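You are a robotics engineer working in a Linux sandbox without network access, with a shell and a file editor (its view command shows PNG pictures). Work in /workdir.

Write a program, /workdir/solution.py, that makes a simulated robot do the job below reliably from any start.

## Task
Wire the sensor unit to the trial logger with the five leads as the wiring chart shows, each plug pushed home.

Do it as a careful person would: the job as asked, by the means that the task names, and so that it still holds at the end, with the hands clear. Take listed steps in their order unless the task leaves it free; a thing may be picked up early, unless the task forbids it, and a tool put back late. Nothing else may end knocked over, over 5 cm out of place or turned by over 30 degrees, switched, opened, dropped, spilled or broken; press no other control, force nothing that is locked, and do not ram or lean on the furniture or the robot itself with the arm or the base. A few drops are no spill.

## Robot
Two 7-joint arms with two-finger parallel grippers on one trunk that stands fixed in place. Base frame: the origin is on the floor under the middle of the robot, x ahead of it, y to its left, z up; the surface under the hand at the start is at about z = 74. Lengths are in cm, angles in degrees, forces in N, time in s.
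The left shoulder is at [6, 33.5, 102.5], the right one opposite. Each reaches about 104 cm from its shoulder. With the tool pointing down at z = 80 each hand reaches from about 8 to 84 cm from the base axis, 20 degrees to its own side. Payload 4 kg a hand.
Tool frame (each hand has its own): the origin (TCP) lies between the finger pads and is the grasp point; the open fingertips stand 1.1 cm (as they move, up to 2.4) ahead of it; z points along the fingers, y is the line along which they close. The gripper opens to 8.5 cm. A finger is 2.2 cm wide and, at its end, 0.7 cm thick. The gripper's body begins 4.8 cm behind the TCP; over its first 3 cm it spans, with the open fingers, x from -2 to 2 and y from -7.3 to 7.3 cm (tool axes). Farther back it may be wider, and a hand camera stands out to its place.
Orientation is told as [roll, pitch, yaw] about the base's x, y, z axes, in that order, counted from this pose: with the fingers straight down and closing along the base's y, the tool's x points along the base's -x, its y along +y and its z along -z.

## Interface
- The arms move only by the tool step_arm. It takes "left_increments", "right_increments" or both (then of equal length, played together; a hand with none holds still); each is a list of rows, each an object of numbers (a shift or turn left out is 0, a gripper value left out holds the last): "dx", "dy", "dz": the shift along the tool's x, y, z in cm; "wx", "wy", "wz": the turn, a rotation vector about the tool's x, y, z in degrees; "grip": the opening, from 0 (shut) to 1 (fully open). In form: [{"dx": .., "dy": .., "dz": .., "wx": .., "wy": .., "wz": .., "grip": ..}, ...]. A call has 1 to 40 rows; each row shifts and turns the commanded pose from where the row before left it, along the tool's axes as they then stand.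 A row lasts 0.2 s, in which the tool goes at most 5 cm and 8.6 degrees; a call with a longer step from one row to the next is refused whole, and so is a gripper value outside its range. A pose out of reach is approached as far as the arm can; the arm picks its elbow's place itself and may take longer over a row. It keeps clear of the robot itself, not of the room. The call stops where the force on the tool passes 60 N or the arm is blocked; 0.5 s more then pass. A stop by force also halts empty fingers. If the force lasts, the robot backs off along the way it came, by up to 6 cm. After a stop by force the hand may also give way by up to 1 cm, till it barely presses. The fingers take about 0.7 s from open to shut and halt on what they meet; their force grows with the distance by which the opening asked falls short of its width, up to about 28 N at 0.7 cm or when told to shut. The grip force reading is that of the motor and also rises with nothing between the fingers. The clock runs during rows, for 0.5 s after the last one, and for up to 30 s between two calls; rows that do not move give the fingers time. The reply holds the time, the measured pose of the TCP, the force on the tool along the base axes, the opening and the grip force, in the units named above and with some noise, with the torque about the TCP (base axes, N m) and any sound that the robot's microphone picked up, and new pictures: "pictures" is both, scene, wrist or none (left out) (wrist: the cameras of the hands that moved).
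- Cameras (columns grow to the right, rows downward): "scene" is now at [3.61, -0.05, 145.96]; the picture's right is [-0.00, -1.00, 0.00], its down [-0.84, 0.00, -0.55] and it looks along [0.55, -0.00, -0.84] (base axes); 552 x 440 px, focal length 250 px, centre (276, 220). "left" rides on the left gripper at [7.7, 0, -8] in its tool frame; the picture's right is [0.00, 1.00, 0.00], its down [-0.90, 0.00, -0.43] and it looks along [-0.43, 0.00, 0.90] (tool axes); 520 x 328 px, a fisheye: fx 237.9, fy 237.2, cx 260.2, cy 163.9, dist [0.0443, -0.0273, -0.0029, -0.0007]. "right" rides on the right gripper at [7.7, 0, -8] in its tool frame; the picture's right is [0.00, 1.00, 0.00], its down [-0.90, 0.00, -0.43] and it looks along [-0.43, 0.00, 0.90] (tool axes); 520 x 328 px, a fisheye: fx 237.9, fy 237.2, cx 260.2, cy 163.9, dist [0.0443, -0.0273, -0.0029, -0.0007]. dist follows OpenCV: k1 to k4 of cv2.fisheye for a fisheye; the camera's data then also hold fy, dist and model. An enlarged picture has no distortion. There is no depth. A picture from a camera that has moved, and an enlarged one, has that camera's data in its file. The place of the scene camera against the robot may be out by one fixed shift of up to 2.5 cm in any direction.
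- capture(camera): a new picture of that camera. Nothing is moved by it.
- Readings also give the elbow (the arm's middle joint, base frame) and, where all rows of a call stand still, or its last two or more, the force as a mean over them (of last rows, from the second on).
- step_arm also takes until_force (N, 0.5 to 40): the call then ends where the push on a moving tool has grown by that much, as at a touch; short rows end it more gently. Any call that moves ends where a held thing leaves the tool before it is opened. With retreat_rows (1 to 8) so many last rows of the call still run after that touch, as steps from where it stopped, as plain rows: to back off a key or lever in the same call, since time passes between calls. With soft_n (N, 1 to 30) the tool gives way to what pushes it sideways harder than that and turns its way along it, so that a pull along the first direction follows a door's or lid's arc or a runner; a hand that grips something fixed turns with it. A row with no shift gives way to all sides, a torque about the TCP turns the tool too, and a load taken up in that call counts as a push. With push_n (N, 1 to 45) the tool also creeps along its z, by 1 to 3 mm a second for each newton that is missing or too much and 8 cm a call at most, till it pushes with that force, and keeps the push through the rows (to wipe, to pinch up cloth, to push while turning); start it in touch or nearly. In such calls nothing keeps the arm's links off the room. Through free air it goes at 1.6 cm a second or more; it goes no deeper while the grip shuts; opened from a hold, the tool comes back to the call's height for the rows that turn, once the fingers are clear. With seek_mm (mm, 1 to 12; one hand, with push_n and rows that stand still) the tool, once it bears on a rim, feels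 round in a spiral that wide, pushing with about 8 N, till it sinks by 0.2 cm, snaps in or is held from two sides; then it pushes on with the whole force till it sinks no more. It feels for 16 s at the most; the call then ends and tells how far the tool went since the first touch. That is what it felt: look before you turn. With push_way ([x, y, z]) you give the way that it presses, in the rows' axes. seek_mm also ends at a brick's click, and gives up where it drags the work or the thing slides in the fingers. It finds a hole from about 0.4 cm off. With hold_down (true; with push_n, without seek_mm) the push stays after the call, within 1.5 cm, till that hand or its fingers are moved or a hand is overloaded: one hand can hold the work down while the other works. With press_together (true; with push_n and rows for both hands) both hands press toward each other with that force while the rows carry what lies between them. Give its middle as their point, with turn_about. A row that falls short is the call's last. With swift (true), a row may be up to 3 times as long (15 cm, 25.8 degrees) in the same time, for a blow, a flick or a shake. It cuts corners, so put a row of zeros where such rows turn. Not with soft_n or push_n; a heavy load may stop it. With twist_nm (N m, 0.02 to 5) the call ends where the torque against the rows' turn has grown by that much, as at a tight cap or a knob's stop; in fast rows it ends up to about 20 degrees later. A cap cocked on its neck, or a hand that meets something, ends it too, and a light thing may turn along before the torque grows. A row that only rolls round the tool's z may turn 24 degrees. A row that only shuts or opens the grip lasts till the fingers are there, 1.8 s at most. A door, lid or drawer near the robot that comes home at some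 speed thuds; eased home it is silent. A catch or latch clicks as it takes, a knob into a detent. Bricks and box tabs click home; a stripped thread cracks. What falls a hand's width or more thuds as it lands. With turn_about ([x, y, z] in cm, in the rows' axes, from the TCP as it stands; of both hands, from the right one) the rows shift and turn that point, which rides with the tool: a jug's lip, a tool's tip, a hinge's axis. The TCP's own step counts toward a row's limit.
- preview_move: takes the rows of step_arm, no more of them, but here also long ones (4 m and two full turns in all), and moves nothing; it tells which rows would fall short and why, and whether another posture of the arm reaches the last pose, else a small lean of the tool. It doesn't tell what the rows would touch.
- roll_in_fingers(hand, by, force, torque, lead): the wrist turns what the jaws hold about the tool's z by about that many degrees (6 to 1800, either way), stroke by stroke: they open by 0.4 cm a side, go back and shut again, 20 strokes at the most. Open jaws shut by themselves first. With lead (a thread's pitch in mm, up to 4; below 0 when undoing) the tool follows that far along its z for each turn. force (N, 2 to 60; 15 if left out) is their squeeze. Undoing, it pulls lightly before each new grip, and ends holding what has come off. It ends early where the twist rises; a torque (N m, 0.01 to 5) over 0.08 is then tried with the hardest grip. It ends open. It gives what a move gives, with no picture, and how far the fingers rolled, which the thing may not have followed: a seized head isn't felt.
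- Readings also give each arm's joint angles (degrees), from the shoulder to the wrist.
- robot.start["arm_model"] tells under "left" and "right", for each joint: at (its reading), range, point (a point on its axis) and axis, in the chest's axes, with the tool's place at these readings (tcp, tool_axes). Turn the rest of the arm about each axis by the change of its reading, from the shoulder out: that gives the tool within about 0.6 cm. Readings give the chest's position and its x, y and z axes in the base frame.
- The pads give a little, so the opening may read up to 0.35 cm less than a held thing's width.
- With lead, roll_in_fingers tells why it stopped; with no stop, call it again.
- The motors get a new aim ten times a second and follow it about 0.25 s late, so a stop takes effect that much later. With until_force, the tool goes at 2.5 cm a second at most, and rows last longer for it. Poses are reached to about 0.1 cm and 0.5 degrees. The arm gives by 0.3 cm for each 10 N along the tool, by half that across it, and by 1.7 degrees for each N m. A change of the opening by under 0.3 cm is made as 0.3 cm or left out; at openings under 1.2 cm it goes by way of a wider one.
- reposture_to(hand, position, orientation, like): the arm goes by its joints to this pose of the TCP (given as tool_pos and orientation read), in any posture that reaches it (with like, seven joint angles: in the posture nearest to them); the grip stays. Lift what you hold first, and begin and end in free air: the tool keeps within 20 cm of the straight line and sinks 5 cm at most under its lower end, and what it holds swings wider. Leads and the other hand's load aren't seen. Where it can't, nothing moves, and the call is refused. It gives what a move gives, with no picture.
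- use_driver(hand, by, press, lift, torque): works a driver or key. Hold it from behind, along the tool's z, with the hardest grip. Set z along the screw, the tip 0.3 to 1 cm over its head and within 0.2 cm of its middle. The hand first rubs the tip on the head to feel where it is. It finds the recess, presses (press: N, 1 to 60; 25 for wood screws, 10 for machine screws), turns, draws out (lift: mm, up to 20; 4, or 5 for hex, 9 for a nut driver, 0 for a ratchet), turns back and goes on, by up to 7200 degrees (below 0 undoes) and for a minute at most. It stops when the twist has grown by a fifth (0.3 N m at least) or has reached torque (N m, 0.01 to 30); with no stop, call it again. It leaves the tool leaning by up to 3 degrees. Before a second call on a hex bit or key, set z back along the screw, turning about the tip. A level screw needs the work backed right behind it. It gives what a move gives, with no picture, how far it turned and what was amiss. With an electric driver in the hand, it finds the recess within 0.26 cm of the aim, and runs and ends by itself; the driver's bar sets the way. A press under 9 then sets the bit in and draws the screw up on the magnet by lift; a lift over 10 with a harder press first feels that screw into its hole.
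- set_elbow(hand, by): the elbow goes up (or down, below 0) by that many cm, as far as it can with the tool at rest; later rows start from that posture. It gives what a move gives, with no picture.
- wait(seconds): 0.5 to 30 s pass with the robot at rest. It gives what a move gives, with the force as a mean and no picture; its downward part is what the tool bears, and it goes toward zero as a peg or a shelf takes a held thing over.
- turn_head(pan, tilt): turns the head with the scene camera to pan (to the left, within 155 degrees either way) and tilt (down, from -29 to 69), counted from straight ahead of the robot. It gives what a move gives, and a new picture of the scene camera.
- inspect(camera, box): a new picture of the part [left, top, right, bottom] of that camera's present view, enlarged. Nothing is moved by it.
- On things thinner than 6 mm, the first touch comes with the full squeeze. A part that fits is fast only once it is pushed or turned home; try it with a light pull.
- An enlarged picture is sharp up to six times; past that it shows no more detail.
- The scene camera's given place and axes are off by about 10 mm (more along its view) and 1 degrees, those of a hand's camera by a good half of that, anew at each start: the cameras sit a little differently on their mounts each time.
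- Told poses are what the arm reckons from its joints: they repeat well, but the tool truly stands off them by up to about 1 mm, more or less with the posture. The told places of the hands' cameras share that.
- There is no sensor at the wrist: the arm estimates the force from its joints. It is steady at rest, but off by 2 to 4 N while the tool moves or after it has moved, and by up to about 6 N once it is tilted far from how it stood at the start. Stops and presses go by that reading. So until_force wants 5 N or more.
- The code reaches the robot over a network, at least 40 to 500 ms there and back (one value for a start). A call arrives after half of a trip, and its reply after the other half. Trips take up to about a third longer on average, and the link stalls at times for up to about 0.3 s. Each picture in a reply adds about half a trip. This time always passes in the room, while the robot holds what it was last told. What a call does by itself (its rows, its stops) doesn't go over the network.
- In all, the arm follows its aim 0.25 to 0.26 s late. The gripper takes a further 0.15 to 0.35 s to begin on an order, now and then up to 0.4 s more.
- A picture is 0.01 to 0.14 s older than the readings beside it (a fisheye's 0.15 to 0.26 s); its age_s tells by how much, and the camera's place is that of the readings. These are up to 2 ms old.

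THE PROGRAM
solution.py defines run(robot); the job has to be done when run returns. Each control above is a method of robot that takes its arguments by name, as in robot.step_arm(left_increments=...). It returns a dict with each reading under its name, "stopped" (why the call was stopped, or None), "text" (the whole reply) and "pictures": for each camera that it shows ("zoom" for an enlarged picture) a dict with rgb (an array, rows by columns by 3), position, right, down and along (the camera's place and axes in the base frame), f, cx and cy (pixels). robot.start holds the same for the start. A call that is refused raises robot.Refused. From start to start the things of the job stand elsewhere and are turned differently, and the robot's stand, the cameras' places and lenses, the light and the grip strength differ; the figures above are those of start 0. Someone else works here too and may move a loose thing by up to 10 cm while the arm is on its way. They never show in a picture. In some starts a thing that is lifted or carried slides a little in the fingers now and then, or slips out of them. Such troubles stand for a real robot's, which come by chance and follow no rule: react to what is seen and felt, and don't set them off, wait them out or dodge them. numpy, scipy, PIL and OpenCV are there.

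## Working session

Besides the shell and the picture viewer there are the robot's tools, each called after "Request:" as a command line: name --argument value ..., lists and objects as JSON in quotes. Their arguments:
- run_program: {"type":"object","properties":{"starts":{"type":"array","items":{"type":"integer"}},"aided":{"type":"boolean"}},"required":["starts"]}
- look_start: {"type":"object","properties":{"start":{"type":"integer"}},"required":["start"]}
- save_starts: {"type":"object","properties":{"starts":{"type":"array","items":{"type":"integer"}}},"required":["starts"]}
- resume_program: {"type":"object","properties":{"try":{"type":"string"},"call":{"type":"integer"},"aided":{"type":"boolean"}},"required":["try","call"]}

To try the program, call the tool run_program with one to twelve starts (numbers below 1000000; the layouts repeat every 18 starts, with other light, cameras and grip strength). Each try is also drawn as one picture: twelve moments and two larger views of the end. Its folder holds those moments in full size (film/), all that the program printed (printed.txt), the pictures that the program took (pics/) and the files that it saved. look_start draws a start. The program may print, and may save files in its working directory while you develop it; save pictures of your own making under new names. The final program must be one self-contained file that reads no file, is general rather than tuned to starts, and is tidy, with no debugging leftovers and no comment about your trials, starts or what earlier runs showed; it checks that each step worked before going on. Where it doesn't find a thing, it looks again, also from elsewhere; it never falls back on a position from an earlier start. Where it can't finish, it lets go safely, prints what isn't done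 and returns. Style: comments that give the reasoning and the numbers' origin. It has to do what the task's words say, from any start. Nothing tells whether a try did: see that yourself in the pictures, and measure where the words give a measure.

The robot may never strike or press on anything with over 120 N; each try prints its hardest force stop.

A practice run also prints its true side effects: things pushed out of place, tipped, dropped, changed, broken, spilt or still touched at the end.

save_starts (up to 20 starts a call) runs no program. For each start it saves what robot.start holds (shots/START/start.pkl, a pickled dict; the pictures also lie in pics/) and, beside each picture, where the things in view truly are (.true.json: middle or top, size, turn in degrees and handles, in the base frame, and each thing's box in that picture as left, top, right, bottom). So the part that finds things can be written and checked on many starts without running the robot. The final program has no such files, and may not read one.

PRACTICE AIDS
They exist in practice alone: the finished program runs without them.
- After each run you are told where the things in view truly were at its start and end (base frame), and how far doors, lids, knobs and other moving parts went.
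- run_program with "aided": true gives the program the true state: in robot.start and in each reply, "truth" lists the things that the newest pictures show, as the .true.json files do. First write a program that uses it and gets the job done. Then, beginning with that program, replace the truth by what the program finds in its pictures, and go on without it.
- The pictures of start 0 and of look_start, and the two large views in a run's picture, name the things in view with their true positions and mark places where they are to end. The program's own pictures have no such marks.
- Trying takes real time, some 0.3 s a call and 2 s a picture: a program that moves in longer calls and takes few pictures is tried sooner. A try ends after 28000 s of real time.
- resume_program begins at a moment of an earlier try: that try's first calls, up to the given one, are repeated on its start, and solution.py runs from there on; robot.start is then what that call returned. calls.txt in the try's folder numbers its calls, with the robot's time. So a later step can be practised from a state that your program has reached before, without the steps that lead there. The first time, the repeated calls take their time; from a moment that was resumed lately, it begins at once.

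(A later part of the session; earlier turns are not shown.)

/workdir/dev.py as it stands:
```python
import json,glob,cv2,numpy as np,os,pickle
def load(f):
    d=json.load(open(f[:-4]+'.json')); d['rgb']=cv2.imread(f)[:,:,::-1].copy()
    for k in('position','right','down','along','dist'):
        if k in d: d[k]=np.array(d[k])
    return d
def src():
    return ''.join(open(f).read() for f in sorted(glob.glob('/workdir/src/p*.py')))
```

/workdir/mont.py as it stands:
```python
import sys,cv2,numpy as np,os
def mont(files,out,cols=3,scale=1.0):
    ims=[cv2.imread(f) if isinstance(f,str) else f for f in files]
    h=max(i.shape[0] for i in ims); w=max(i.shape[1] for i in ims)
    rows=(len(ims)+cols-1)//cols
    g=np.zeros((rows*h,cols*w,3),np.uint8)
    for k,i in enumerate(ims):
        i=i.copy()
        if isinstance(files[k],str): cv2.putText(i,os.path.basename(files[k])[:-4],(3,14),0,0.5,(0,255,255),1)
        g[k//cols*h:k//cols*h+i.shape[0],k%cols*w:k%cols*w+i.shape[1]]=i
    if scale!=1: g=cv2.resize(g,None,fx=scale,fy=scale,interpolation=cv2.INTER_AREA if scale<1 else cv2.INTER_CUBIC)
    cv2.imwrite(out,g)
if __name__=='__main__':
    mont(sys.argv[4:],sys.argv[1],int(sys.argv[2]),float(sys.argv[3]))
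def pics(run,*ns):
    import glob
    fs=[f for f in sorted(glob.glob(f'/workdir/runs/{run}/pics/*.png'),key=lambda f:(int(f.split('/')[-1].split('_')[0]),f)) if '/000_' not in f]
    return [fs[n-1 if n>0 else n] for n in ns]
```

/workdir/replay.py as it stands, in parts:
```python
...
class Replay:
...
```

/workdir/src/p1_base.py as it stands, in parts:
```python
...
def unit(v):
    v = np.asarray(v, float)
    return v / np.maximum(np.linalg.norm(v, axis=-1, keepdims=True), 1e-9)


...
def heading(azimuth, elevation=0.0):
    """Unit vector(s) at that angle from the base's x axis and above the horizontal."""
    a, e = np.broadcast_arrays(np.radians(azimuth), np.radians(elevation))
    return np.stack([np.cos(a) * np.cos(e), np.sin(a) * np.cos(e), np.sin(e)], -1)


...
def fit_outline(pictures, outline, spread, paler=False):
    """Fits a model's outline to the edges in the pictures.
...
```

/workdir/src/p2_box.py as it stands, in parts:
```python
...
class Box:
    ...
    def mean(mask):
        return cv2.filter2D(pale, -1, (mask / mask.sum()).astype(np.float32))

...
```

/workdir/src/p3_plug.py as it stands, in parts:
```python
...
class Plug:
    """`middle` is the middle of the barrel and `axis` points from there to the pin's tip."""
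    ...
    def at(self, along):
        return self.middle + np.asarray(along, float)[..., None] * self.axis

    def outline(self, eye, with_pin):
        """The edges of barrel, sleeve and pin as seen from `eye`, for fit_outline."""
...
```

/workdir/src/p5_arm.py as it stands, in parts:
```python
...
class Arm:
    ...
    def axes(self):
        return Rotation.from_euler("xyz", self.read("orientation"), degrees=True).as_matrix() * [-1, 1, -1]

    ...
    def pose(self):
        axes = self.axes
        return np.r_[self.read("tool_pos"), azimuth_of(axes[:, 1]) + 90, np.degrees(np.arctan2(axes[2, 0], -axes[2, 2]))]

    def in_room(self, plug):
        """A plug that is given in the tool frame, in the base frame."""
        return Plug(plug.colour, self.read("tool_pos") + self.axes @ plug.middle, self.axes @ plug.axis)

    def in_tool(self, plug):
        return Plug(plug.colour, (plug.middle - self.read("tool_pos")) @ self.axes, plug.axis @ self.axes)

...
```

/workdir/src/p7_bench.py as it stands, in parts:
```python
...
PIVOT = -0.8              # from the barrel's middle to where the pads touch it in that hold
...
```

```bash
cd /workdir && f(){ sed -n "$2,$3p" runs/023_start$1/log.txt | grep -v "79.4\] tilt" | sed -e 's/ q\[.*\] stopped in row/ STOP/; s/ q\[.*//; s/(left hand.*//; s/(right hand.*//' | cut -c1-150; echo; }; f 10 885 935; f 13 505 548; f 8 792 836
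```

```text
   #373 capture right pic93
  = follow_box [<box [68.07, -12.89, 78.86] -93.9> 0.55]
  = solve_sightings [[-0.15,-0.13,-1.81,-0.1,-0.38,0.24] [<box [68.13, -12.91, 78.84] -93.6>] 0.11]
  = refine_box {0, 1, 2, 3, 4}
  = sight_box .
   #374 step t652.0 r [66.88,-4.69,86.39] o-39.3,-3.7 F[-0.4,1.3,-1.5] w1.4/32.8
        true [68.8, -4.8, 83.4] tilt 2
   #376 inspect right pic94
  = fit_plug [<blue [68.66, -4.8, 84.4] az-105.8 el-89.2> 0.98]
  = fit_plug [<blue [68.82, -4.81, 84.36] az-155.7 el-88.3> 0.98]
  = measure_hold <blue [-0.15, -0.01, 2.65] az-1.3 el50.5>
  = solve_sightings [[-0.15,-0.13,-1.81,-0.1,-0.38,0.24] [<box [68.21, -12.98, 78.78] -93.7>] 0.30]
  = refine_box {0, 1, 2, 3, 4}
   #377 step t654.5 r [66.85,-4.77,85.9] o-39.8,-3.7 F[-0.7,0.8,-1.8] w1.4/32.5
        true [68.7, -4.9, 82.9] tilt 1
   #378 step t656.4 r [67.05,-4.89,85.19] o-39.6,-3.6 F[-0.1,0.4,-1.1] w1.4/32.9 STOP 6 
        true [68.9, -5.0, 82.2] tilt 3
   #379 step t657.5 r [66.95,-4.75,86.46] o-39.6,-3.7 F[-1.1,0.0,-0.6] w1.4/32.6
        true [68.8, -4.9, 83.4] tilt 3
   #380 step t658.4 r [66.82,-4.8,85.75] o-44.2,-3.9 F[-0.1,1.4,-1.6] w1.4/33.4
        true [68.9, -4.9, 82.9] tilt 1
   #381 step t660.2 r [66.88,-4.8,85.21] o-44.5,-3.6 F[-0.8,0.4,-3.4] w1.4/32.7 STOP 6 
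        true [68.8, -4.9, 82.3] tilt 2
   #382 step t661.1 r [66.87,-4.84,86.42] o-44.5,-3.6 F[-0.4,1.5,-1.2] w1.4/32.2
        true [68.8, -5.0, 83.6] tilt 2
   #383 step t662.3 r [67.02,-4.77,86.11] o-34.4,-4.0 F[-0.7,-0.3,-1.2] w1.4/32.8
        true [68.5, -4.9, 83.0] tilt 12
   #384 step t664.2 r [67.15,-4.79,85.41] o-35.0,-3.8 F[0.3,1.7,-0.6] w1.4/32.7 STOP 6 
        true [68.5, -4.9, 82.3] tilt 14
   #385 step t665.0 r [67.04,-4.85,86.53] o-34.4,-3.8 F[0.0,-0.5,-1.1] w1.4/32.9
        true [68.4, -5.0, 83.4] tilt 14
   #386 step t665.9 r [66.93,-4.82,86.3] o-39.4,-3.7 F[-0.1,1.3,-1.6] w1.4/32.6
        true [68.5, -4.9, 83.3] tilt 10
   #388 inspect right pic95
  = fit_plug [<blue [68.68, -4.88, 84.32] az-175.2 el-87.3> 0.98]
  = fit_plug [<blue [68.7, -4.88, 84.3] az-179.8 el-81.0> 0.98]
  = measure_hold <blue [-0.12, 0.04, 2.64] az-0.8 el48.0>
  = solve_sightings [[-0.15,-0.13,-1.81,-0.1,-0.38,0.24] [<box [68.21, -12.96, 78.77] -93.7>] 0.11]
  = refine_box {0, 1, 2, 3, 4}
   #389 step t668.2 r [66.89,-4.81,85.92] o-42.2,-3.4 F[-0.5,0.3,-2.1] w1.4/32.8
        true [68.6, -4.9, 83.0] tilt 7
   #390 step t670.1 r [66.98,-4.86,85.24] o-42.5,-4.6 F[-1.0,1.9,-1.0] w1.4/32.4 STOP 6 
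        true [68.7, -4.9, 82.4] tilt 9
   #391 step t671.0 r [66.88,-4.86,86.34] o-42.2,-3.7 F[-0.1,0.1,-1.4] w1.4/33.1
        true [68.5, -5.0, 83.4] tilt 10
   #392 step t672.0 r [66.77,-4.75,85.71] o-47.1,-3.7 F[0.3,1.5,-2.2] w1.4/32.6
        true [68.7, -4.8, 83.0] tilt 5
   #393 step t674.5 r [66.86,-4.91,84.15] o-47.2,-3.8 F[-0.3,1.0,-0.8] w1.4/32.8 STOP 8 
        true [68.8, -5.0, 81.4] tilt 3
  = enter_socket 0.92
>> push [right 2.08 -183.73]

  = follow_box [<box [64.78, -2.38, 78.99] -90.5> 0.58]
  = solve_sightings [[-0.08,0.07,-0.3,-0.03,-0.21,0.46] [<box [64.9, -2.44, 78.92] -90.2>] 0.25]
  = refine_box {0, 1, 2, 3, 4}
  = sight_box .
   #216 step t402.7 r [63.08,1.68,86.29] o-39.1,-0.3 F[-0.5,-1.8,0.1] w1.4/43.6
        true [64.9, 1.7, 83.3] tilt 1
   #218 inspect right pic58
  = fit_plug [<red [64.84, 1.65, 84.38] az179.4 el-88.2> 0.88]
  = fit_plug [<red [65.12, 1.66, 84.34] az179.3 el-85.0> 0.97]
  = measure_hold <red [-0.15, 0.02, 2.62] az0.0 el49.1>
  = solve_sightings [[-0.08,0.07,-0.3,-0.03,-0.21,0.46] [<box [65.01, -2.44, 78.84] -90.4>] 0.28]
  = refine_box {0, 1, 2, 3, 4}
   #219 step t405.4 r [63.22,1.56,85.92] o-40.8,-0.4 F[-0.7,-2.3,0.7] w1.4/43.7
        true [65.1, 1.5, 83.0] tilt 1
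   #220 step t407.3 r [63.33,1.55,85.26] o-40.9,-0.4 F[-1.8,-1.2,-0.2] w1.4/44.3 STOP 6 
        true [65.2, 1.5, 82.3] tilt 1
   #221 step t408.4 r [63.28,1.52,86.4] o-40.9,-0.4 F[-0.1,-1.1,0.4] w1.4/43.9
        true [65.2, 1.5, 83.5] tilt 1
   #222 step t409.3 r [63.07,1.61,85.83] o-46.0,0.1 F[-0.6,-2.5,0.8] w1.4/43.8
        true [65.2, 1.6, 83.1] tilt 4
   #223 step t411.3 r [63.08,1.56,85.12] o-46.0,-0.6 F[0.9,-1.6,0.4] w1.4/43.6 STOP 6 
        true [65.2, 1.5, 82.4] tilt 3
   #224 step t412.3 r [63.07,1.53,86.27] o-45.6,0.0 F[-1.0,-0.1,0.3] w1.4/43.9
        true [65.2, 1.5, 83.5] tilt 3
   #225 step t413.4 r [63.31,1.53,86.09] o-36.0,-0.6 F[-0.1,-1.1,-1.1] w1.4/43.8
        true [64.9, 1.5, 83.1] tilt 7
   #226 step t415.2 r [63.38,1.57,85.39] o-36.1,-0.6 F[0.9,-1.4,1.4] w1.4/43.8 STOP 6 
        true [64.9, 1.5, 82.4] tilt 8
   #227 step t416.2 r [63.32,1.55,86.53] o-35.9,-0.1 F[0.3,-1.2,-0.4] w1.4/43.6
        true [64.9, 1.5, 83.5] tilt 8
   #228 step t417.1 r [63.23,1.52,86.37] o-41.2,0.0 F[-1.2,-1.3,0.7] w1.4/44.0
        true [65.1, 1.5, 83.5] tilt 3
   #230 inspect right pic59
  = fit_plug [<red [65.1, 1.6, 84.44] az-71.5 el-89.7> 0.90]
  = fit_plug [<red [65.17, 1.6, 84.39] az-178.1 el-81.6> 0.94]
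  = measure_hold <red [-0.18, 0.02, 2.59] az-0.5 el49.0>
  = solve_sightings [[-0.08,0.07,-0.3,-0.03,-0.21,0.46] [<box [65.0, -2.42, 78.82] -90.4>] 0.27]
  = refine_box {0, 1, 2, 3, 4}
   #231 step t419.7 r [63.12,1.58,85.86] o-41.0,-0.2 F[-0.7,-1.6,1.4] w1.4/43.7
        true [64.9, 1.6, 82.9] tilt 3
   #232 step t422.0 r [63.21,1.51,84.09] o-41.5,-0.2 F[-2.4,-3.1,7.3] w1.4/43.8
        true [65.1, 1.5, 81.2] tilt 2
  = enter_socket 1.16
>> push [right 1.84 -180.29]

   #335 capture left pic81
  = follow_box [<box [62.72, 16.27, 78.82] -88.8> 0.66]
  = solve_sightings [[-0.27,0.61,-0.15,-0.16,-0.09,-0.23] [<box [62.73, 16.31, 78.83] -88.8>] 0.08]
  = refine_box {0, 1, 2, 3, 4}
  = sight_box .
   #336 step t631.7 l [61.0,12.39,86.25] o-39.8,1.2 F[-1.4,1.6,-1.6] w1.39/34.2
        true [62.8, 12.5, 83.3] tilt 2
   #338 inspect left pic82
  = fit_plug [<green [62.77, 12.44, 84.37] az-176.3 el-87.3> 0.94]
  = fit_plug [<green [62.9, 12.45, 84.34] az-175.6 el-85.9> 0.93]
  = measure_hold <green [-0.12, -0.02, 2.62] az-0.8 el47.4>
  = solve_sightings [[-0.27,0.61,-0.15,-0.16,-0.09,-0.23] [<box [62.76, 16.36, 78.8] -88.8>] 0.30]
  = refine_box {0, 1, 2, 3, 4}
   #339 step t634.6 l [60.95,12.4,85.81] o-42.9,1.4 F[-2.4,2.2,-0.7] w1.39/35.2
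        true [62.9, 12.4, 83.0] tilt 2
   #340 step t636.5 l [61.07,12.42,85.08] o-42.7,1.0 F[-1.6,1.5,-2.1] w1.39/34.8 STOP 6 
        true [62.9, 12.5, 82.2] tilt 1
   #341 step t637.5 l [60.98,12.34,86.25] o-42.7,1.0 F[-0.9,1.9,-0.7] w1.39/34.7
        true [62.8, 12.4, 83.4] tilt 1
   #342 step t638.5 l [60.94,12.37,85.77] o-47.4,2.0 F[-2.5,2.6,-0.2] w1.39/34.7
        true [63.0, 12.4, 83.1] tilt 5
   #343 step t640.4 l [60.96,12.36,85.06] o-47.6,1.6 F[-2.5,0.8,-1.7] w1.39/34.8 STOP 6 
        true [63.0, 12.4, 82.4] tilt 3
   #344 step t641.4 l [60.94,12.45,86.29] o-47.4,1.1 F[-3.4,2.5,-3.0] w1.39/34.9
        true [63.0, 12.5, 83.6] tilt 3
   #345 step t642.8 l [61.06,12.35,86.0] o-37.6,1.4 F[-1.5,5.1,-1.7] w1.39/35.3
        true [62.6, 12.4, 83.0] tilt 7
   #346 step t644.6 l [61.04,12.35,85.36] o-37.6,1.4 F[-1.5,0.2,-2.8] w1.39/35.3 STOP 5 
        true [62.6, 12.4, 82.4] tilt 8
   #347 step t645.5 l [61.01,12.4,86.56] o-37.6,1.4 F[-1.4,1.6,-1.3] w1.39/35.0
        true [62.5, 12.5, 83.6] tilt 8
   #348 step t646.6 l [60.95,12.29,86.17] o-42.6,0.9 F[-0.2,2.3,-2.0] w1.39/34.7
        true [62.7, 12.3, 83.3] tilt 3
   #350 inspect left pic83
  = fit_plug [<green [62.81, 12.3, 84.34] az-147.7 el-89.0> 0.90]
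  = fit_plug [<green [62.85, 12.3, 84.32] az-170.3 el-85.8> 0.93]
  = measure_hold <green [-0.14, -0.04, 2.58] az-0.6 el46.7>
  = solve_sightings [[-0.27,0.61,-0.15,-0.16,-0.09,-0.23] [<box [62.73, 16.35, 78.84] -88.7>] 0.23]
  = refine_box {0, 1, 2, 3, 4}
   #351 step t649.3 l [61.01,12.41,85.77] o-43.4,1.8 F[-2.8,1.5,0.4] w1.39/34.4
        true [62.8, 12.5, 82.9] tilt 2
   #352 step t651.9 l [60.98,12.44,83.97] o-43.4,1.4 F[-0.4,3.1,0.4] w1.39/35.3 STOP 8 
        true [62.9, 12.5, 81.2] tilt 1
  = enter_socket 1.25
>> push [left 1.75 -178.71]
```

```bash
cd /workdir && cat replay.py
```

```text
import re
from dev import *
from mont import *
exec(src())
class Replay:
    def __init__(s,run):
        s.run=run; s.L=L=open(f'/workdir/runs/{run}/log.txt').read().split('\n')
        s.fs=[f for f in sorted(glob.glob(f'/workdir/runs/{run}/pics/*.png'),key=lambda f:(int(f.split('/')[-1].split('_')[0]),f)) if '/000_' not in f]
        h=next(i for i,l in enumerate(L) if l.startswith('>> calibrate_head'))
        r=next(i for i,l in enumerate(L) if l.startswith('>> calibrate_hand [right'))
        sol=lambda a,b:[l for l in L[a:b] if 'solve_sightings' in l]
        m=lambda l:np.array(eval(re.search(r'\[(\[.*?\])',l)[1]))
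        s.mount={'left':m(sol(0,r)[-1]),'right':m(sol(0,h)[-1]),'scene':m(sol(h,h+9)[0])}
        s.boxes=[s.box(sol(0,r)[-1]),s.box(sol(0,h)[-1])]
        for k,b in enumerate(s.boxes): b.learn_print([s.pic(h+1+k)])
    def box(s,l):
        m=re.search(r'<box (\[.*?\]) (\S+)>',l); return Box(eval(m[1]),float(m[2]))
    def pic(s,i):
        m=re.search(r'(\w+) pic(\d+)',s.L[i]); return Picture(load(s.fs[int(m[2])-1]),s.mount[m[1]])
    def plug(s,l,k=0):
        m=re.findall(r'<(\w+) (\[.*?\]) az(\S+) el(\S+)>',l)[k]; return Plug(m[0],eval(m[1]),heading(float(m[2]),float(m[3])))
    def arm(s,i):
        l=next(s.L[k] for k in range(i,0,-1) if re.match(r'   #\d+ (step|repo)',s.L[k]))
        m=re.search(r' ([lr]) (\[.*?\]) o(\S+),(\S+) ',l); a=Arm.__new__(Arm); a.hand={'l':'left','r':'right'}[m[1]]
        # exact axes from the told camera
        a.reply={a.hand+'_tool_pos':eval(m[2]),a.hand+'_orientation':[0,float(m[3]),float(m[4])],a.hand+'_width':1.4}
        return a
    def find(s,start): return [i for i,l in enumerate(s.L) if l.startswith(start)]
```

```bash
cd /workdir && cat > mkhold.py <<'EOF'
from replay import *
import pickle
out=[]
for d in sorted(glob.glob('runs/023_start*')):
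    R=Replay(d[5:]); L=R.L; prior=None; inside=False
    for i,l in enumerate(L):
        if l.startswith('>> enter_socket'): inside=True
        if l.startswith(('  = enter_socket','!! enter_socket')): inside=False
        if l.startswith('>> take'): prior=R.plug(l); first=None
        if l.startswith('  = measure_hold'):
            j=i-3
            arm=R.arm(i); pic=R.pic(j)
            # exact tool axes from the told camera
            right,down,along=pic.told[1]
            y=right; z=unit(-0.43*down+0.90*along); x=np.cross(y,z)
            k=j
            T=[]
            while not re.match(r'   #\d+ (step|repo)',L[k-1]): k-=1
            while 'true' in L[k]:
                m=re.search(r'true (\[.*\]) tilt (\S+)',L[k]); T.append((eval(m[1]),int(m[2]))); k+=1
            if inside:
                p=arm.in_room(prior)
                T.sort(key=lambda t:np.linalg.norm(np.array(t[0])-p.middle))
                pic.rgb=pic.rgb.astype(np.uint8)
                out.append(dict(run=d[5:],line=i,pic=pic,arm=arm,prior=prior,true=T[0],first=first))
            else:
                pic.rgb=pic.rgb.astype(np.uint8); first=(pic,arm)
            prior=R.plug(l)
def plain(o): return o.__dict__
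pickle.dump([dict(run=o['run'],line=o['line'],pic=plain(o['pic']),arm=plain(o['arm']),prior=plain(o['prior']),true=o['true'],pic0=plain(o['first'][0]),arm0=plain(o['first'][1])) for o in out],open('/tmp/hold.pkl','wb'))
print(len(out))
EOF
python3 mkhold.py
cat > t_hold.py <<'EOF'
from dev import *
from mont import *
import pickle
exec(src())
def mk(c,d):
    o=c.__new__(c); o.__dict__.update(d)
    if c is Picture: o.rgb=o.rgb.astype(np.float32)
    return o
D=pickle.load(open('/tmp/hold.pkl','rb'))
def fitp(picture,plug,shifts,turns,pivot,drop):
    def posed(x):
        axis = Rotation.from_rotvec(x[3:] @ np.array(turns), degrees=True).apply(plug.axis)
        return Plug(plug.colour, plug.at(pivot) + x[:3] @ np.array(shifts) - pivot * axis, axis)
    def ol(x,eye):
        p,d=posed(x).outline(eye,True); return (p[:-drop],d[:-drop]) if drop else (p,d)
    x,found=fit_outline([picture],ol,np.ones(5)); return posed(x),found.mean()
if __name__=='__main__':
  rows=[]
  for o in D:
    pic,arm,held=mk(Picture,o['pic']),mk(Arm,o['arm']),mk(Plug,o['prior'])
    plug,pad=arm.in_room(held),arm.axes[:,1]; up=np.cross(pad,plug.axis); side=heading(arm.pose[3])
    a,sa=fitp(pic,plug,[0.5*plug.axis,0.05*up,0.15*pad],[10*pad,1.5*up],PIVOT,8)
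    pic0,arm0=mk(Picture,o['pic0']),mk(Arm,o['arm0'])
    p0,pad0=arm0.in_room(held),arm0.axes[:,1]; up0=np.cross(pad0,p0.axis)
    b,sb=fitp(pic0,p0,[0.5*p0.axis,0.05*up0,0.15*pad0],[10*pad0,1.5*up0],PIVOT,8)
    t=np.degrees(a.axis@side); t0=np.degrees(np.arctan2(held.axis[2],held.axis[0]))-np.degrees(np.arctan2(*arm0.in_tool(b).axis[[2,0]]))
    rows.append((o['true'][1],t,t0,sa))
    print(o['run'],o['line'],o['true'][1],f'{t:.1f} first {t0:.1f} {sa:.2f}') if o['true'][1]>2 or abs(t)>4 else 0
  r=np.array(rows); m=r[:,0]<=1
  print(len(r),m.sum(),r[m,1].mean(),r[m,1].std(),r[m,2].mean(),r[m,2].std(),(r[m,1]-r[m,2]).std())
EOF
time python3 t_hold.py
```

```text
125
023_start1 197 2 4.2 first 4.4 0.99
023_start1 680 3 3.6 first 3.8 0.91
023_start1 770 3 3.8 first 3.5 0.94
023_start10 920 10 9.2 first 2.6 0.97
023_start10 1015 3 3.4 first 3.0 0.94
023_start13 425 2 6.2 first 2.5 0.97
023_start13 539 3 5.8 first 1.4 0.92
023_start14 108 2 5.8 first 5.2 1.00
023_start14 250 2 4.8 first 4.3 0.97
023_start14 339 3 6.6 first 4.0 0.88
023_start14 429 7 9.4 first 2.1 0.92
023_start14 465 12 12.1 first 2.6 0.94
023_start14 553 5 6.1 first 4.3 0.94
023_start14 857 7 4.3 first -0.5 0.90
023_start14 893 12 8.6 first 1.0 0.90
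023_start15 214 3 3.7 first 3.5 0.91
023_start15 392 3 3.3 first 3.3 0.91
023_start15 546 1 5.3 first 3.1 0.88
023_start16 108 1 4.3 first 2.4 0.99
023_start16 739 1 5.2 first 3.3 0.96
023_start16 998 2 4.3 first 4.0 0.90
023_start17 108 2 4.5 first 4.4 0.95
023_start17 325 3 5.1 first 6.0 0.95
023_start17 413 1 4.1 first 2.4 0.99
023_start17 495 2 4.2 first 4.1 0.91
023_start17 1069 3 4.0 first 2.3 0.90
023_start4 339 1 4.8 first 3.5 0.86
023_start4 506 1 5.3 first 2.8 0.99
023_start6 439 3 5.3 first 4.5 0.90
023_start8 598 4 4.6 first 3.4 0.97
023_start8 827 3 3.4 first -0.3 0.91
023_start8 1061 3 5.2 first 2.2 0.92
023_start9 1028 3 1.8 first 1.5 0.96
125 75 2.220244452368546 1.6070130360279384 2.427975975336245 0.9432864472997582 1.3457784500277972
real	0m16.174s
user	0m16.083s
sys	0m0.253s
```

```bash
cd /workdir && sed -n 975,1320p runs/023_start14/log.txt | grep -v "^        true" | grep -E "^>> (shift|try|plug_in)|^!!|options|sight_lead|sight_plug|stopped|follow_box" | sed -e 's/ q\[.*\] stopped in row/ STOP/; s/(left hand.*//; s/(right hand.*//; s/, 74.7[0-9]\]/]/g; s/ el-\?0.0//g' | cut -c1-190 | awk '!/follow_box/ || (++n%6==0)'; cat runs/023_start14/printed.txt
```

```text
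  = sight_lead L(94 blue {0:<blue [57.95, 28.91] az85.0> 1:<blue [56.95, -18.91] az-90.0>} None)
  = sight_lead L(0 green {1:<green [51.1, -19.61] az-155.0>} None)
  = options green laying_anew1:30 crowd [0.00]
>> try_laying_anew [L(0 green {1:<green [51.1, -19.61] az-155.0>} None) 1]
>> shift [<green [51.1, -19.61] az-155.0> <green [48.28, -16.86] az-130.3> [17.76 right <green [0.0, 0.0, 2.05] az0.0> [-16,42,-55,93,-143,-64,-24]] None]
  = sight_plug <green [50.92, -19.59] az-146.4>
  = sight_lead L(294 blue {0:<blue [57.95, 28.91] az85.0> 1:<blue [56.95, -19.04] az-85.0>} None)
  = sight_lead L(0 green {1:<green [49.67, -16.81] az-160.0>} None)
  = options green laying_anew1:30 crowd [0.00]
>> try_laying_anew [L(0 green {1:<green [49.67, -16.81] az-160.0>} None) 1]
>> shift [<green [49.67, -16.81] az-160.0> <green [51.28, -13.86] az-129.6> [19.58 right <green [0.0, 0.0, 2.05] az0.0> [-13,43,-57,94,-141,-65,-34]] None]
  = sight_plug <green [49.48, -16.59] az-159.8>
  = follow_box [<box [66.31, -12.98, 78.94] -99.6> 0.69]
  = sight_lead L(294 blue {0:<blue [57.95, 28.91] az85.0> 1:<blue [56.95, -19.04] az-90.0>} None)
  = sight_lead L(0 green {1:<green [51.3, -14.41] az-165.0>} None)
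  = options green laying_anew1:30 crowd [0.00]
>> try_laying_anew [L(0 green {1:<green [51.3, -14.41] az-165.0>} None) 1]
>> shift [<green [51.3, -14.41] az-165.0> <green [51.28, -10.86] az-133.7> [20.69 right <green [0.0, 0.0, 2.05] az0.0> [-8,44,-53,89,-142,-66,-38]] None]
  = sight_plug <green [51.07, -14.56] az-157.3>
  = sight_lead L(294 blue {0:<blue [57.95, 28.91] az85.0> 1:<blue [56.95, -19.04] az-90.0>} None)
  = sight_lead L(0 green {1:<green [50.92, -11.36] az-175.0>} None)
  = options green laying_anew1:30 crowd [0.00]
>> try_laying_anew [L(0 green {1:<green [50.92, -11.36] az-175.0>} None) 1]
>> shift [<green [50.92, -11.36] az-175.0> <green [49.78, -15.36] az-130.0> [22.92 right <green [0.0, 0.0, 2.05] az0.0> [-3,44,-52,87,-143,-67,-51]] None]
  = sight_plug <green [50.7, -11.45] az-169.0>
  = sight_lead L(294 blue {0:<blue [57.95, 28.91] az85.0> 1:<blue [56.95, -19.04] az-90.0>} None)
  = sight_lead L(0 green {1:<green [50.02, -15.61] az-155.0>} None)
  = options green laying_anew1:30 crowd [0.00]
  = options blue laying_anew0:28 plugging0:146 laying_anew1:23 crowd [0.00 0.00]
>> try_laying_anew [L(294 blue {0:<blue [57.95, 28.91] az85.0> 1:<blue [56.95, -19.04] az-90.0>} None) 1]
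>> shift [<blue [56.95, -19.04] az-90.0> <blue [48.28, -21.36] az-100.9> [21.25 right <blue [-0.6, 0.0, 2.45] az-90.0> [-13,48,-56,82,-139,-71,-46]] None]
  = sight_plug <blue [56.98, -18.99] az-90.3>
  = follow_box [<box [66.31, -12.98, 78.94] -99.6> 0.69]
  = sight_lead L(291 blue {0:<blue [57.62, 25.54] az85.0> 1:<blue [47.95, -21.16] az-105.0>} None)
  = sight_lead L(0 green {1:<green [48.3, -15.19] az-165.0>} None)
  = options green laying_anew1:30 crowd [1.57]
  = options blue laying_anew0:28 plugging0:9 laying_anew1:38 plugging1:45 crowd [0.00 0.00]
>> plug_in [<blue [57.62, 25.54] az85.0> 0 [82.99 left <blue [0.08, 0.0, 2.63] az0.0 el40.0> [19,50,-23,75,-130,-87,42] [-4,37,-50,101,-111,-52,-89] [-170.45 7 20]]]
  = sight_plug <blue [57.63, 25.3] az82.3>
   #493 step t956.5 l [66.33,15.85,83.97] o-48.6,10.1 F[0.0,-2.4,3.9] w1.41/40.2 STOP 8 
  = sight_lead L(0 blue {1:<blue [50.54, -15.13] az-130.0>} None)
  = sight_lead L(0 green {1:<green [48.57, -14.08] az-170.0>} None)
  = options blue laying_anew1:30 plugging1:126 crowd [2.24]
>> try_laying_anew [L(0 blue {1:<blue [50.54, -15.13] az-130.0>} None) 1]
>> shift [<blue [50.54, -15.13] az-130.0> <blue [48.28, -9.36] az-128.0> [16.53 right <blue [0.0, 0.0, 2.05] az0.0> [-13,47,-62,91,-136,-69,-8]] None]
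  = sight_plug <blue [50.6, -15.09] az-127.6>
   #511 step t993.2 r [50.67,-15.05,77.82] o-0.1,52.6 F[1.2,0.7,2.4] w2.15/0.1 STOP 6 
!! take the fingers came down on something
!! shift the fingers came down on something
!! try_laying_anew the fingers came down on something
Setback: the green plug did not find its socket.
Setback: the fingers came down on something.
Not done: the green lead is not in the trial logger.
```

```bash
cd /workdir && grep -n "^>> look \[" runs/023_start14/log.txt | cut -d: -f1 | tr '\n' ' '; cat seq.py
```

```text
57 137 186 293 368 508 582 688 719 800 971 1023 1075 1127 1179 1211 1283 1317 1358 1400 1498 # python3 seq.py run out cols scale ymid xmid line1 line2 ... : plan of the last look before each log line, with the shift drawn
import sys,re
from dev import *
exec(src())
from mont import *
run=sys.argv[1]; L=open(f'runs/{run}/log.txt').read().split('\n'); ims=[]
for n in map(int,sys.argv[7:]):
    k=max(i for i in range(n) if L[i].startswith('>> look'))
    idx=[]
    for l in L[k+1:k+8]:
        if 'inspect scene' not in l: break
        idx.append(int(l.split('pic')[1]))
    m=[l for l in L[:n] if 'solve_sightings' in l]
    h=max(i for i in range(n) if L[i].startswith('>> calibrate_head'))
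    mount=np.array(eval(re.search(r'\[(\[.*?\])',next(l for l in L[h:] if 'solve_sightings' in l))[1]))
    plan=Plan([float(sys.argv[6]),float(sys.argv[5]),74.7],-90,(40,24),0.125)
    im=np.ascontiguousarray(plan.draw([Picture(load(f),mount) for f in pics(run,*idx)])[0][...,::-1].astype(np.uint8))
    if n<len(L) and L[n].startswith(('>> shift','>> plug_in')):
        ps=re.findall(r'<\w+ (\[.*?\]) az(\S+)',L[n])[:2 if 'shift' in L[n] else 1]
        for (p,a),col in zip(ps,((0,255,255),(255,0,255))):
            p=Plug('',eval(p),heading(float(a))); cv2.arrowedLine(im,*[tuple(plan.cell(p.at(t)).astype(int).tolist()) for t in(-1.6,4.6)],col,1)
    cv2.putText(im,f'{run[4:]} {n} '+L[min(n,len(L)-1)][:18],(3,14),0,0.5,(0,255,255),1); ims.append(im)
mont(ims,sys.argv[2],int(sys.argv[3]),float(sys.argv[4]))
```

```bash
cd /workdir && python3 seq.py 023_start14 /tmp/a.png 2 0.9 -5 55 $(grep -n "^>> shift" runs/023_start14/log.txt | cut -d: -f1 | awk '$1>970{print $1-1}' | sed -n '1p;3p;5p;6p') 1410 1505; sed -n 1310,1420p runs/023_start14/log.txt | grep -E "^>> (shift|try|plug_in)|^!!|options|sight_lead|sight_plug" | cut -c1-170; python3 summ.py 023 | grep -A3 "start14" | cut -c1-900
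```

```text
!! shift the fingers came down on something
!! try_laying_anew the fingers came down on something
  = sight_lead L(0 blue {1:<blue [50.79, -15.7, 74.76] az-135.0 el0.0>} None)
  = sight_lead L(0 green {1:<green [48.44, -14.2, 74.76] az-170.0 el0.0>} None)
  = options blue laying_anew1:30 plugging1:126 crowd [1.82]
>> try_laying_anew [L(0 blue {1:<blue [50.79, -15.7, 74.76] az-135.0 el0.0>} None) 1]
>> shift [<blue [50.79, -15.7, 74.76] az-135.0 el0.0> <blue [49.78, -9.36, 74.76] az-125.8 el0.0> [16.64 right <blue [0.0, 0.0, 2.05] az0.0 el0.0> [-11,44,-57,91,-140,-66
  = sight_plug <blue [50.71, -15.63, 74.72] az-134.5 el0.0>
  = sight_lead L(0 blue {1:<blue [48.92, -10.83, 74.76] az-145.0 el0.0>} None)
  = sight_lead L(0 green {1:<green [47.94, -8.1, 74.76] az170.0 el0.0>} None)
  = options blue laying_anew1:30 plugging1:126 crowd [1.45]
>> try_laying_anew [L(0 blue {1:<blue [48.92, -10.83, 74.76] az-145.0 el0.0>} None) 1]
>> shift [<blue [48.92, -10.83, 74.76] az-145.0 el0.0> <blue [48.28, -3.36, 74.76] az-135.6 el0.0> [19.47 right <blue [0.0, 0.0, 2.05] az0.0 el0.0> [-4,44,-55,91,-142,-66
  = sight_plug <blue [48.79, -10.95, 74.72] az-143.4 el0.0>
  = sight_lead L(0 blue {1:<blue [47.57, -3.58, 74.76] az-165.0 el0.0>} None)
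  = sight_lead L(0 green {1:<green [52.12, 0.45, 74.76] az135.0 el0.0>} None)
  = options blue laying_anew1:38 plugging1:7 crowd [0.00]
>> plug_in [<blue [47.57, -3.58, 74.76] az-165.0 el0.0> 1 [132.00 left <blue [0.08, 0.0, 2.63] az0.0 el40.0> [16,74,-55,32,-162,-109,-61] [14,45,-50,86,-111,-55,-78]v [-1
  = sight_plug <blue [47.27, -3.68, 74.73] az-164.7 el-0.0>
023_start14 t=1122 yellow1R50c61@72 SHIFT-yellow@150 yellow0R50c97@197 white0L50c65@303 white1L50c122@378 red0L50c62@517 red1L50c105@591 SHIFT-green@698 green0R50c98@727 green1L40c130@808 [enter_socket the green plug did not find its socket@941] LAY_DOWN@946 [plug_in the green plug did not find its socket@956] SHIFT-green@981 SHIFT-green@1033 SHIFT-green@1085 SHIFT-green@1137 SHIFT-blue@1190 blue0L40c83@1220 SHIFT-blue@1293 [take the fingers came down on something@1308] SHIFT-blue@1327 SHIFT-blue@1368 blue1L40c132@1408 

023_start15 t=956 SHIFT-blue@74 TIP_BOX@86 SHIFT-blue@129 TIP_BOX@141 white0L50c68@178 white1R50c102@256 yellow0L50c84@353 SHIFT-yellow@441 yellow1L50c116@495 green1R60c89@598 SHIFT-green@674 green0R50c99@715 red1R60c73@817 red0R50c96@892 SHIFT-blue@996 blue1R50c76@1024 blue0R40c102@1098 
```

View /tmp/a.png

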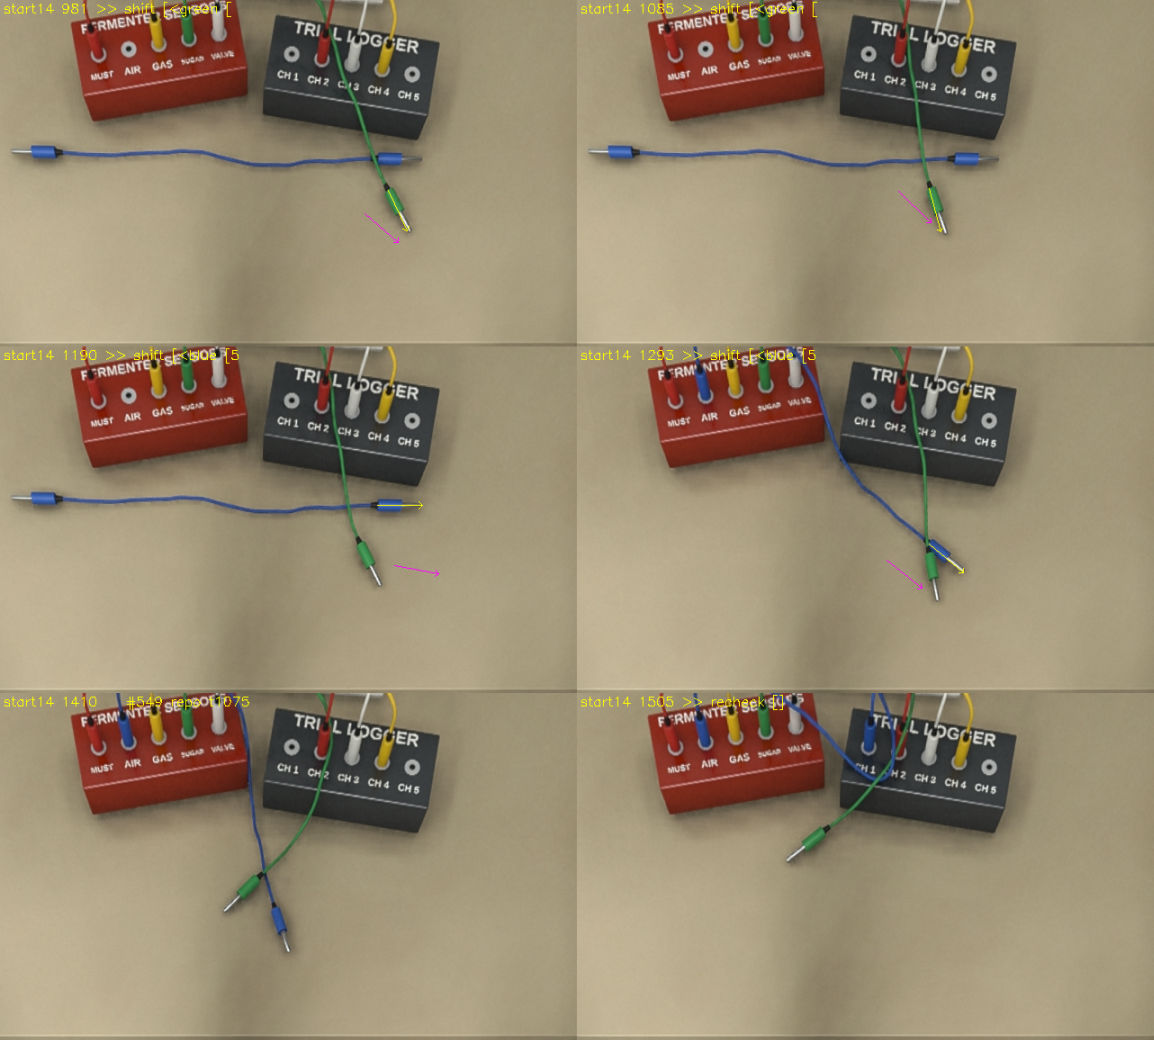

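```bash
cd /workdir && for s in 16 6 9 11 13; do echo "== $s"; awk '/^>> recheck/{f=1} f' runs/023_start$s/log.txt | grep -n -E "^>> (revisit|push|rake)|measure_rise|pic[0-9]|^!!|snap" | sed -e 's/  = measure_rise/r/; s/ *#[0-9]* //' | cut -d: -f2- | cut -c1-60 | tr '\n' ';'; echo; done; cat src/p2_box.py | sed -n 95,146p
```

```text
== 16
inspect scene pic113;r -0.00;r 0.61;>> revisit [white 0];capture left pic114;inspect left pic115;r 0.03;inspect scene pic116;inspect scene pic117;inspect scene pic118;inspect scene pic119;r 0.09;r 0.72;r 0.11;r 0.10;r 0.05;inspect scene pic120;r 0.07;r 0.10;r 0.09;r 0.04;r 0.11;
== 6
inspect scene pic121;r -0.09;r 0.52;>> revisit [white 0];capture left pic122;inspect left pic123;r 0.00;inspect scene pic124;inspect scene pic125;inspect scene pic126;inspect scene pic127;r 0.08;r 0.67;r 0.06;r 0.05;r 0.07;inspect scene pic128;r -0.01;r -0.05;r -0.04;r -0.02;r -0.06;
== 9
inspect scene pic111;r 0.03;r -0.54;>> revisit [white 0];capture left pic112;inspect left pic113;r -0.05;inspect scene pic114;inspect scene pic115;inspect scene pic116;inspect scene pic117;r 0.04;r 0.09;r 0.00;r 0.01;r -0.05;inspect scene pic118;r 0.10;r -0.51;>> revisit [white 1];capture right pic119;inspect right pic120;r -0.02;inspect scene pic121;inspect scene pic122;inspect scene pic123;inspect scene pic124;r 0.03;r -0.52;r 0.00;r 0.02;r -0.05;inspect scene pic125;r -0.01;r -0.55;r -0.09;r -0.02;r -0.02;
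== 11
inspect scene pic107;r -0.61;>> revisit [white 0];capture right pic108;inspect right pic109;r 0.05;inspect scene pic110;inspect scene pic111;inspect scene pic112;inspect scene pic113;r 0.02;r 0.05;r 0.03;r 0.08;r 0.03;inspect scene pic114;r 0.04;r 0.04;r 0.02;r 0.08;r 0.07;
== 13
inspect scene pic124;r 0.10;r -0.38;>> revisit [white 0];capture left pic125;inspect left pic126;r 0.02;inspect scene pic127;inspect scene pic128;inspect scene pic129;inspect scene pic130;r 0.16;r -0.30;r 0.19;r 0.14;r 0.12;inspect scene pic131;r 0.02;r 0.06;r 0.09;r 0.11;r -0.02;

def sight_rings(picture, box):
    """The pixel of each free socket's middle, for a box that is known to about 0.2 cm in
    this picture. Gives (socket index, pixel) pairs."""
    sightings = []
    for index in range(5):
        near = box.socket(index)
        if not picture.inside(picture.project(near + RING_RADIUS * heading([0, 90, 180, 270])), 4).all():
            continue

        def ring(x, _):
            angles = np.arange(0, 360, 12)
            return near + [x[0], x[1], 0] + (RING_RADIUS + x[2]) * heading(angles), heading(angles + 90)

        x, found = fit_outline([picture], ring, [0.25, 0.25, 0.06], paler=True)
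        if found.mean() > 0.75:
            sightings.append((index, picture.project(near + [x[0], x[1], 0])))
    return sightings


def print_of(rgb, seen, step):
    """The rings and lettering on a plan, without the shading."""
    pale = np.log(paleness(rgb) + 15)
    return (blur(pale, 0.15 / step) - blur(pale, 0.9 / step)) * cv2.erode(seen.astype(np.float32), np.ones((7, 7)))


def track_box(pictures, box, shift, turn):
    """Where the box's top matches its remembered print best, within `shift` cm and `turn` degrees
    of where it was. The print still shows when plugs fill the sockets. Gives (box, match)."""
    step = PRINT_STEP
    plan = box.top_plan(step, shift + BOX_HALF_LENGTH * np.sin(np.radians(turn)) + 0.5)
    image = print_of(*plan.draw(pictures), step)
    angles = np.arange(-turn, turn + 0.1, 1.5)
    turns = [cv2.getRotationMatrix2D(tuple(map(float, plan.half)), -angle, 1) for angle in angles]
    # A fine chequer is laid over the picture, or a blank patch would match anything.
    chequer = np.float32(np.indices(image.shape).sum(0) % 2 - 0.5) * 0.4 * box.print.std()
    match = np.array([cv2.matchTemplate(cv2.warpAffine(image, m, image.shape[::-1]) + chequer, box.print,
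                                        cv2.TM_CCOEFF_NORMED) for m in turns])
    inner = match[1:-1, 1:-1, 1:-1]
    best = np.array(np.unravel_index(inner.argmax(), inner.shape)) + 1
    offset = [peak_offset(*(match[tuple(best + k * d)] for k in (-1, 0, 1))) for d in np.eye(3, dtype=int)]
    cell = (best + offset)[:0:-1] + np.array(box.print.shape[::-1]) // 2
    middle = plan.place(cv2.invertAffineTransform(turns[best[0]]) @ [*cell, 1])
    return box.moved(middle, box.yaw + angles[best[0]] + 1.5 * offset[0]), float(inner.max())


def follow_box(pictures, box):
    """Finds the box again. Someone may have moved it by 10 cm, but as plugs and cords hide more
    and more of its print, another place has to match clearly better than the old one."""
    near, match = track_box(pictures, box, 1.5, 4.5)
    far, far_match = track_box(pictures, box, 13, 36)
    return track_box(pictures, far, 1, 4.5) if far_match > match + 0.1 else (near, match)
```

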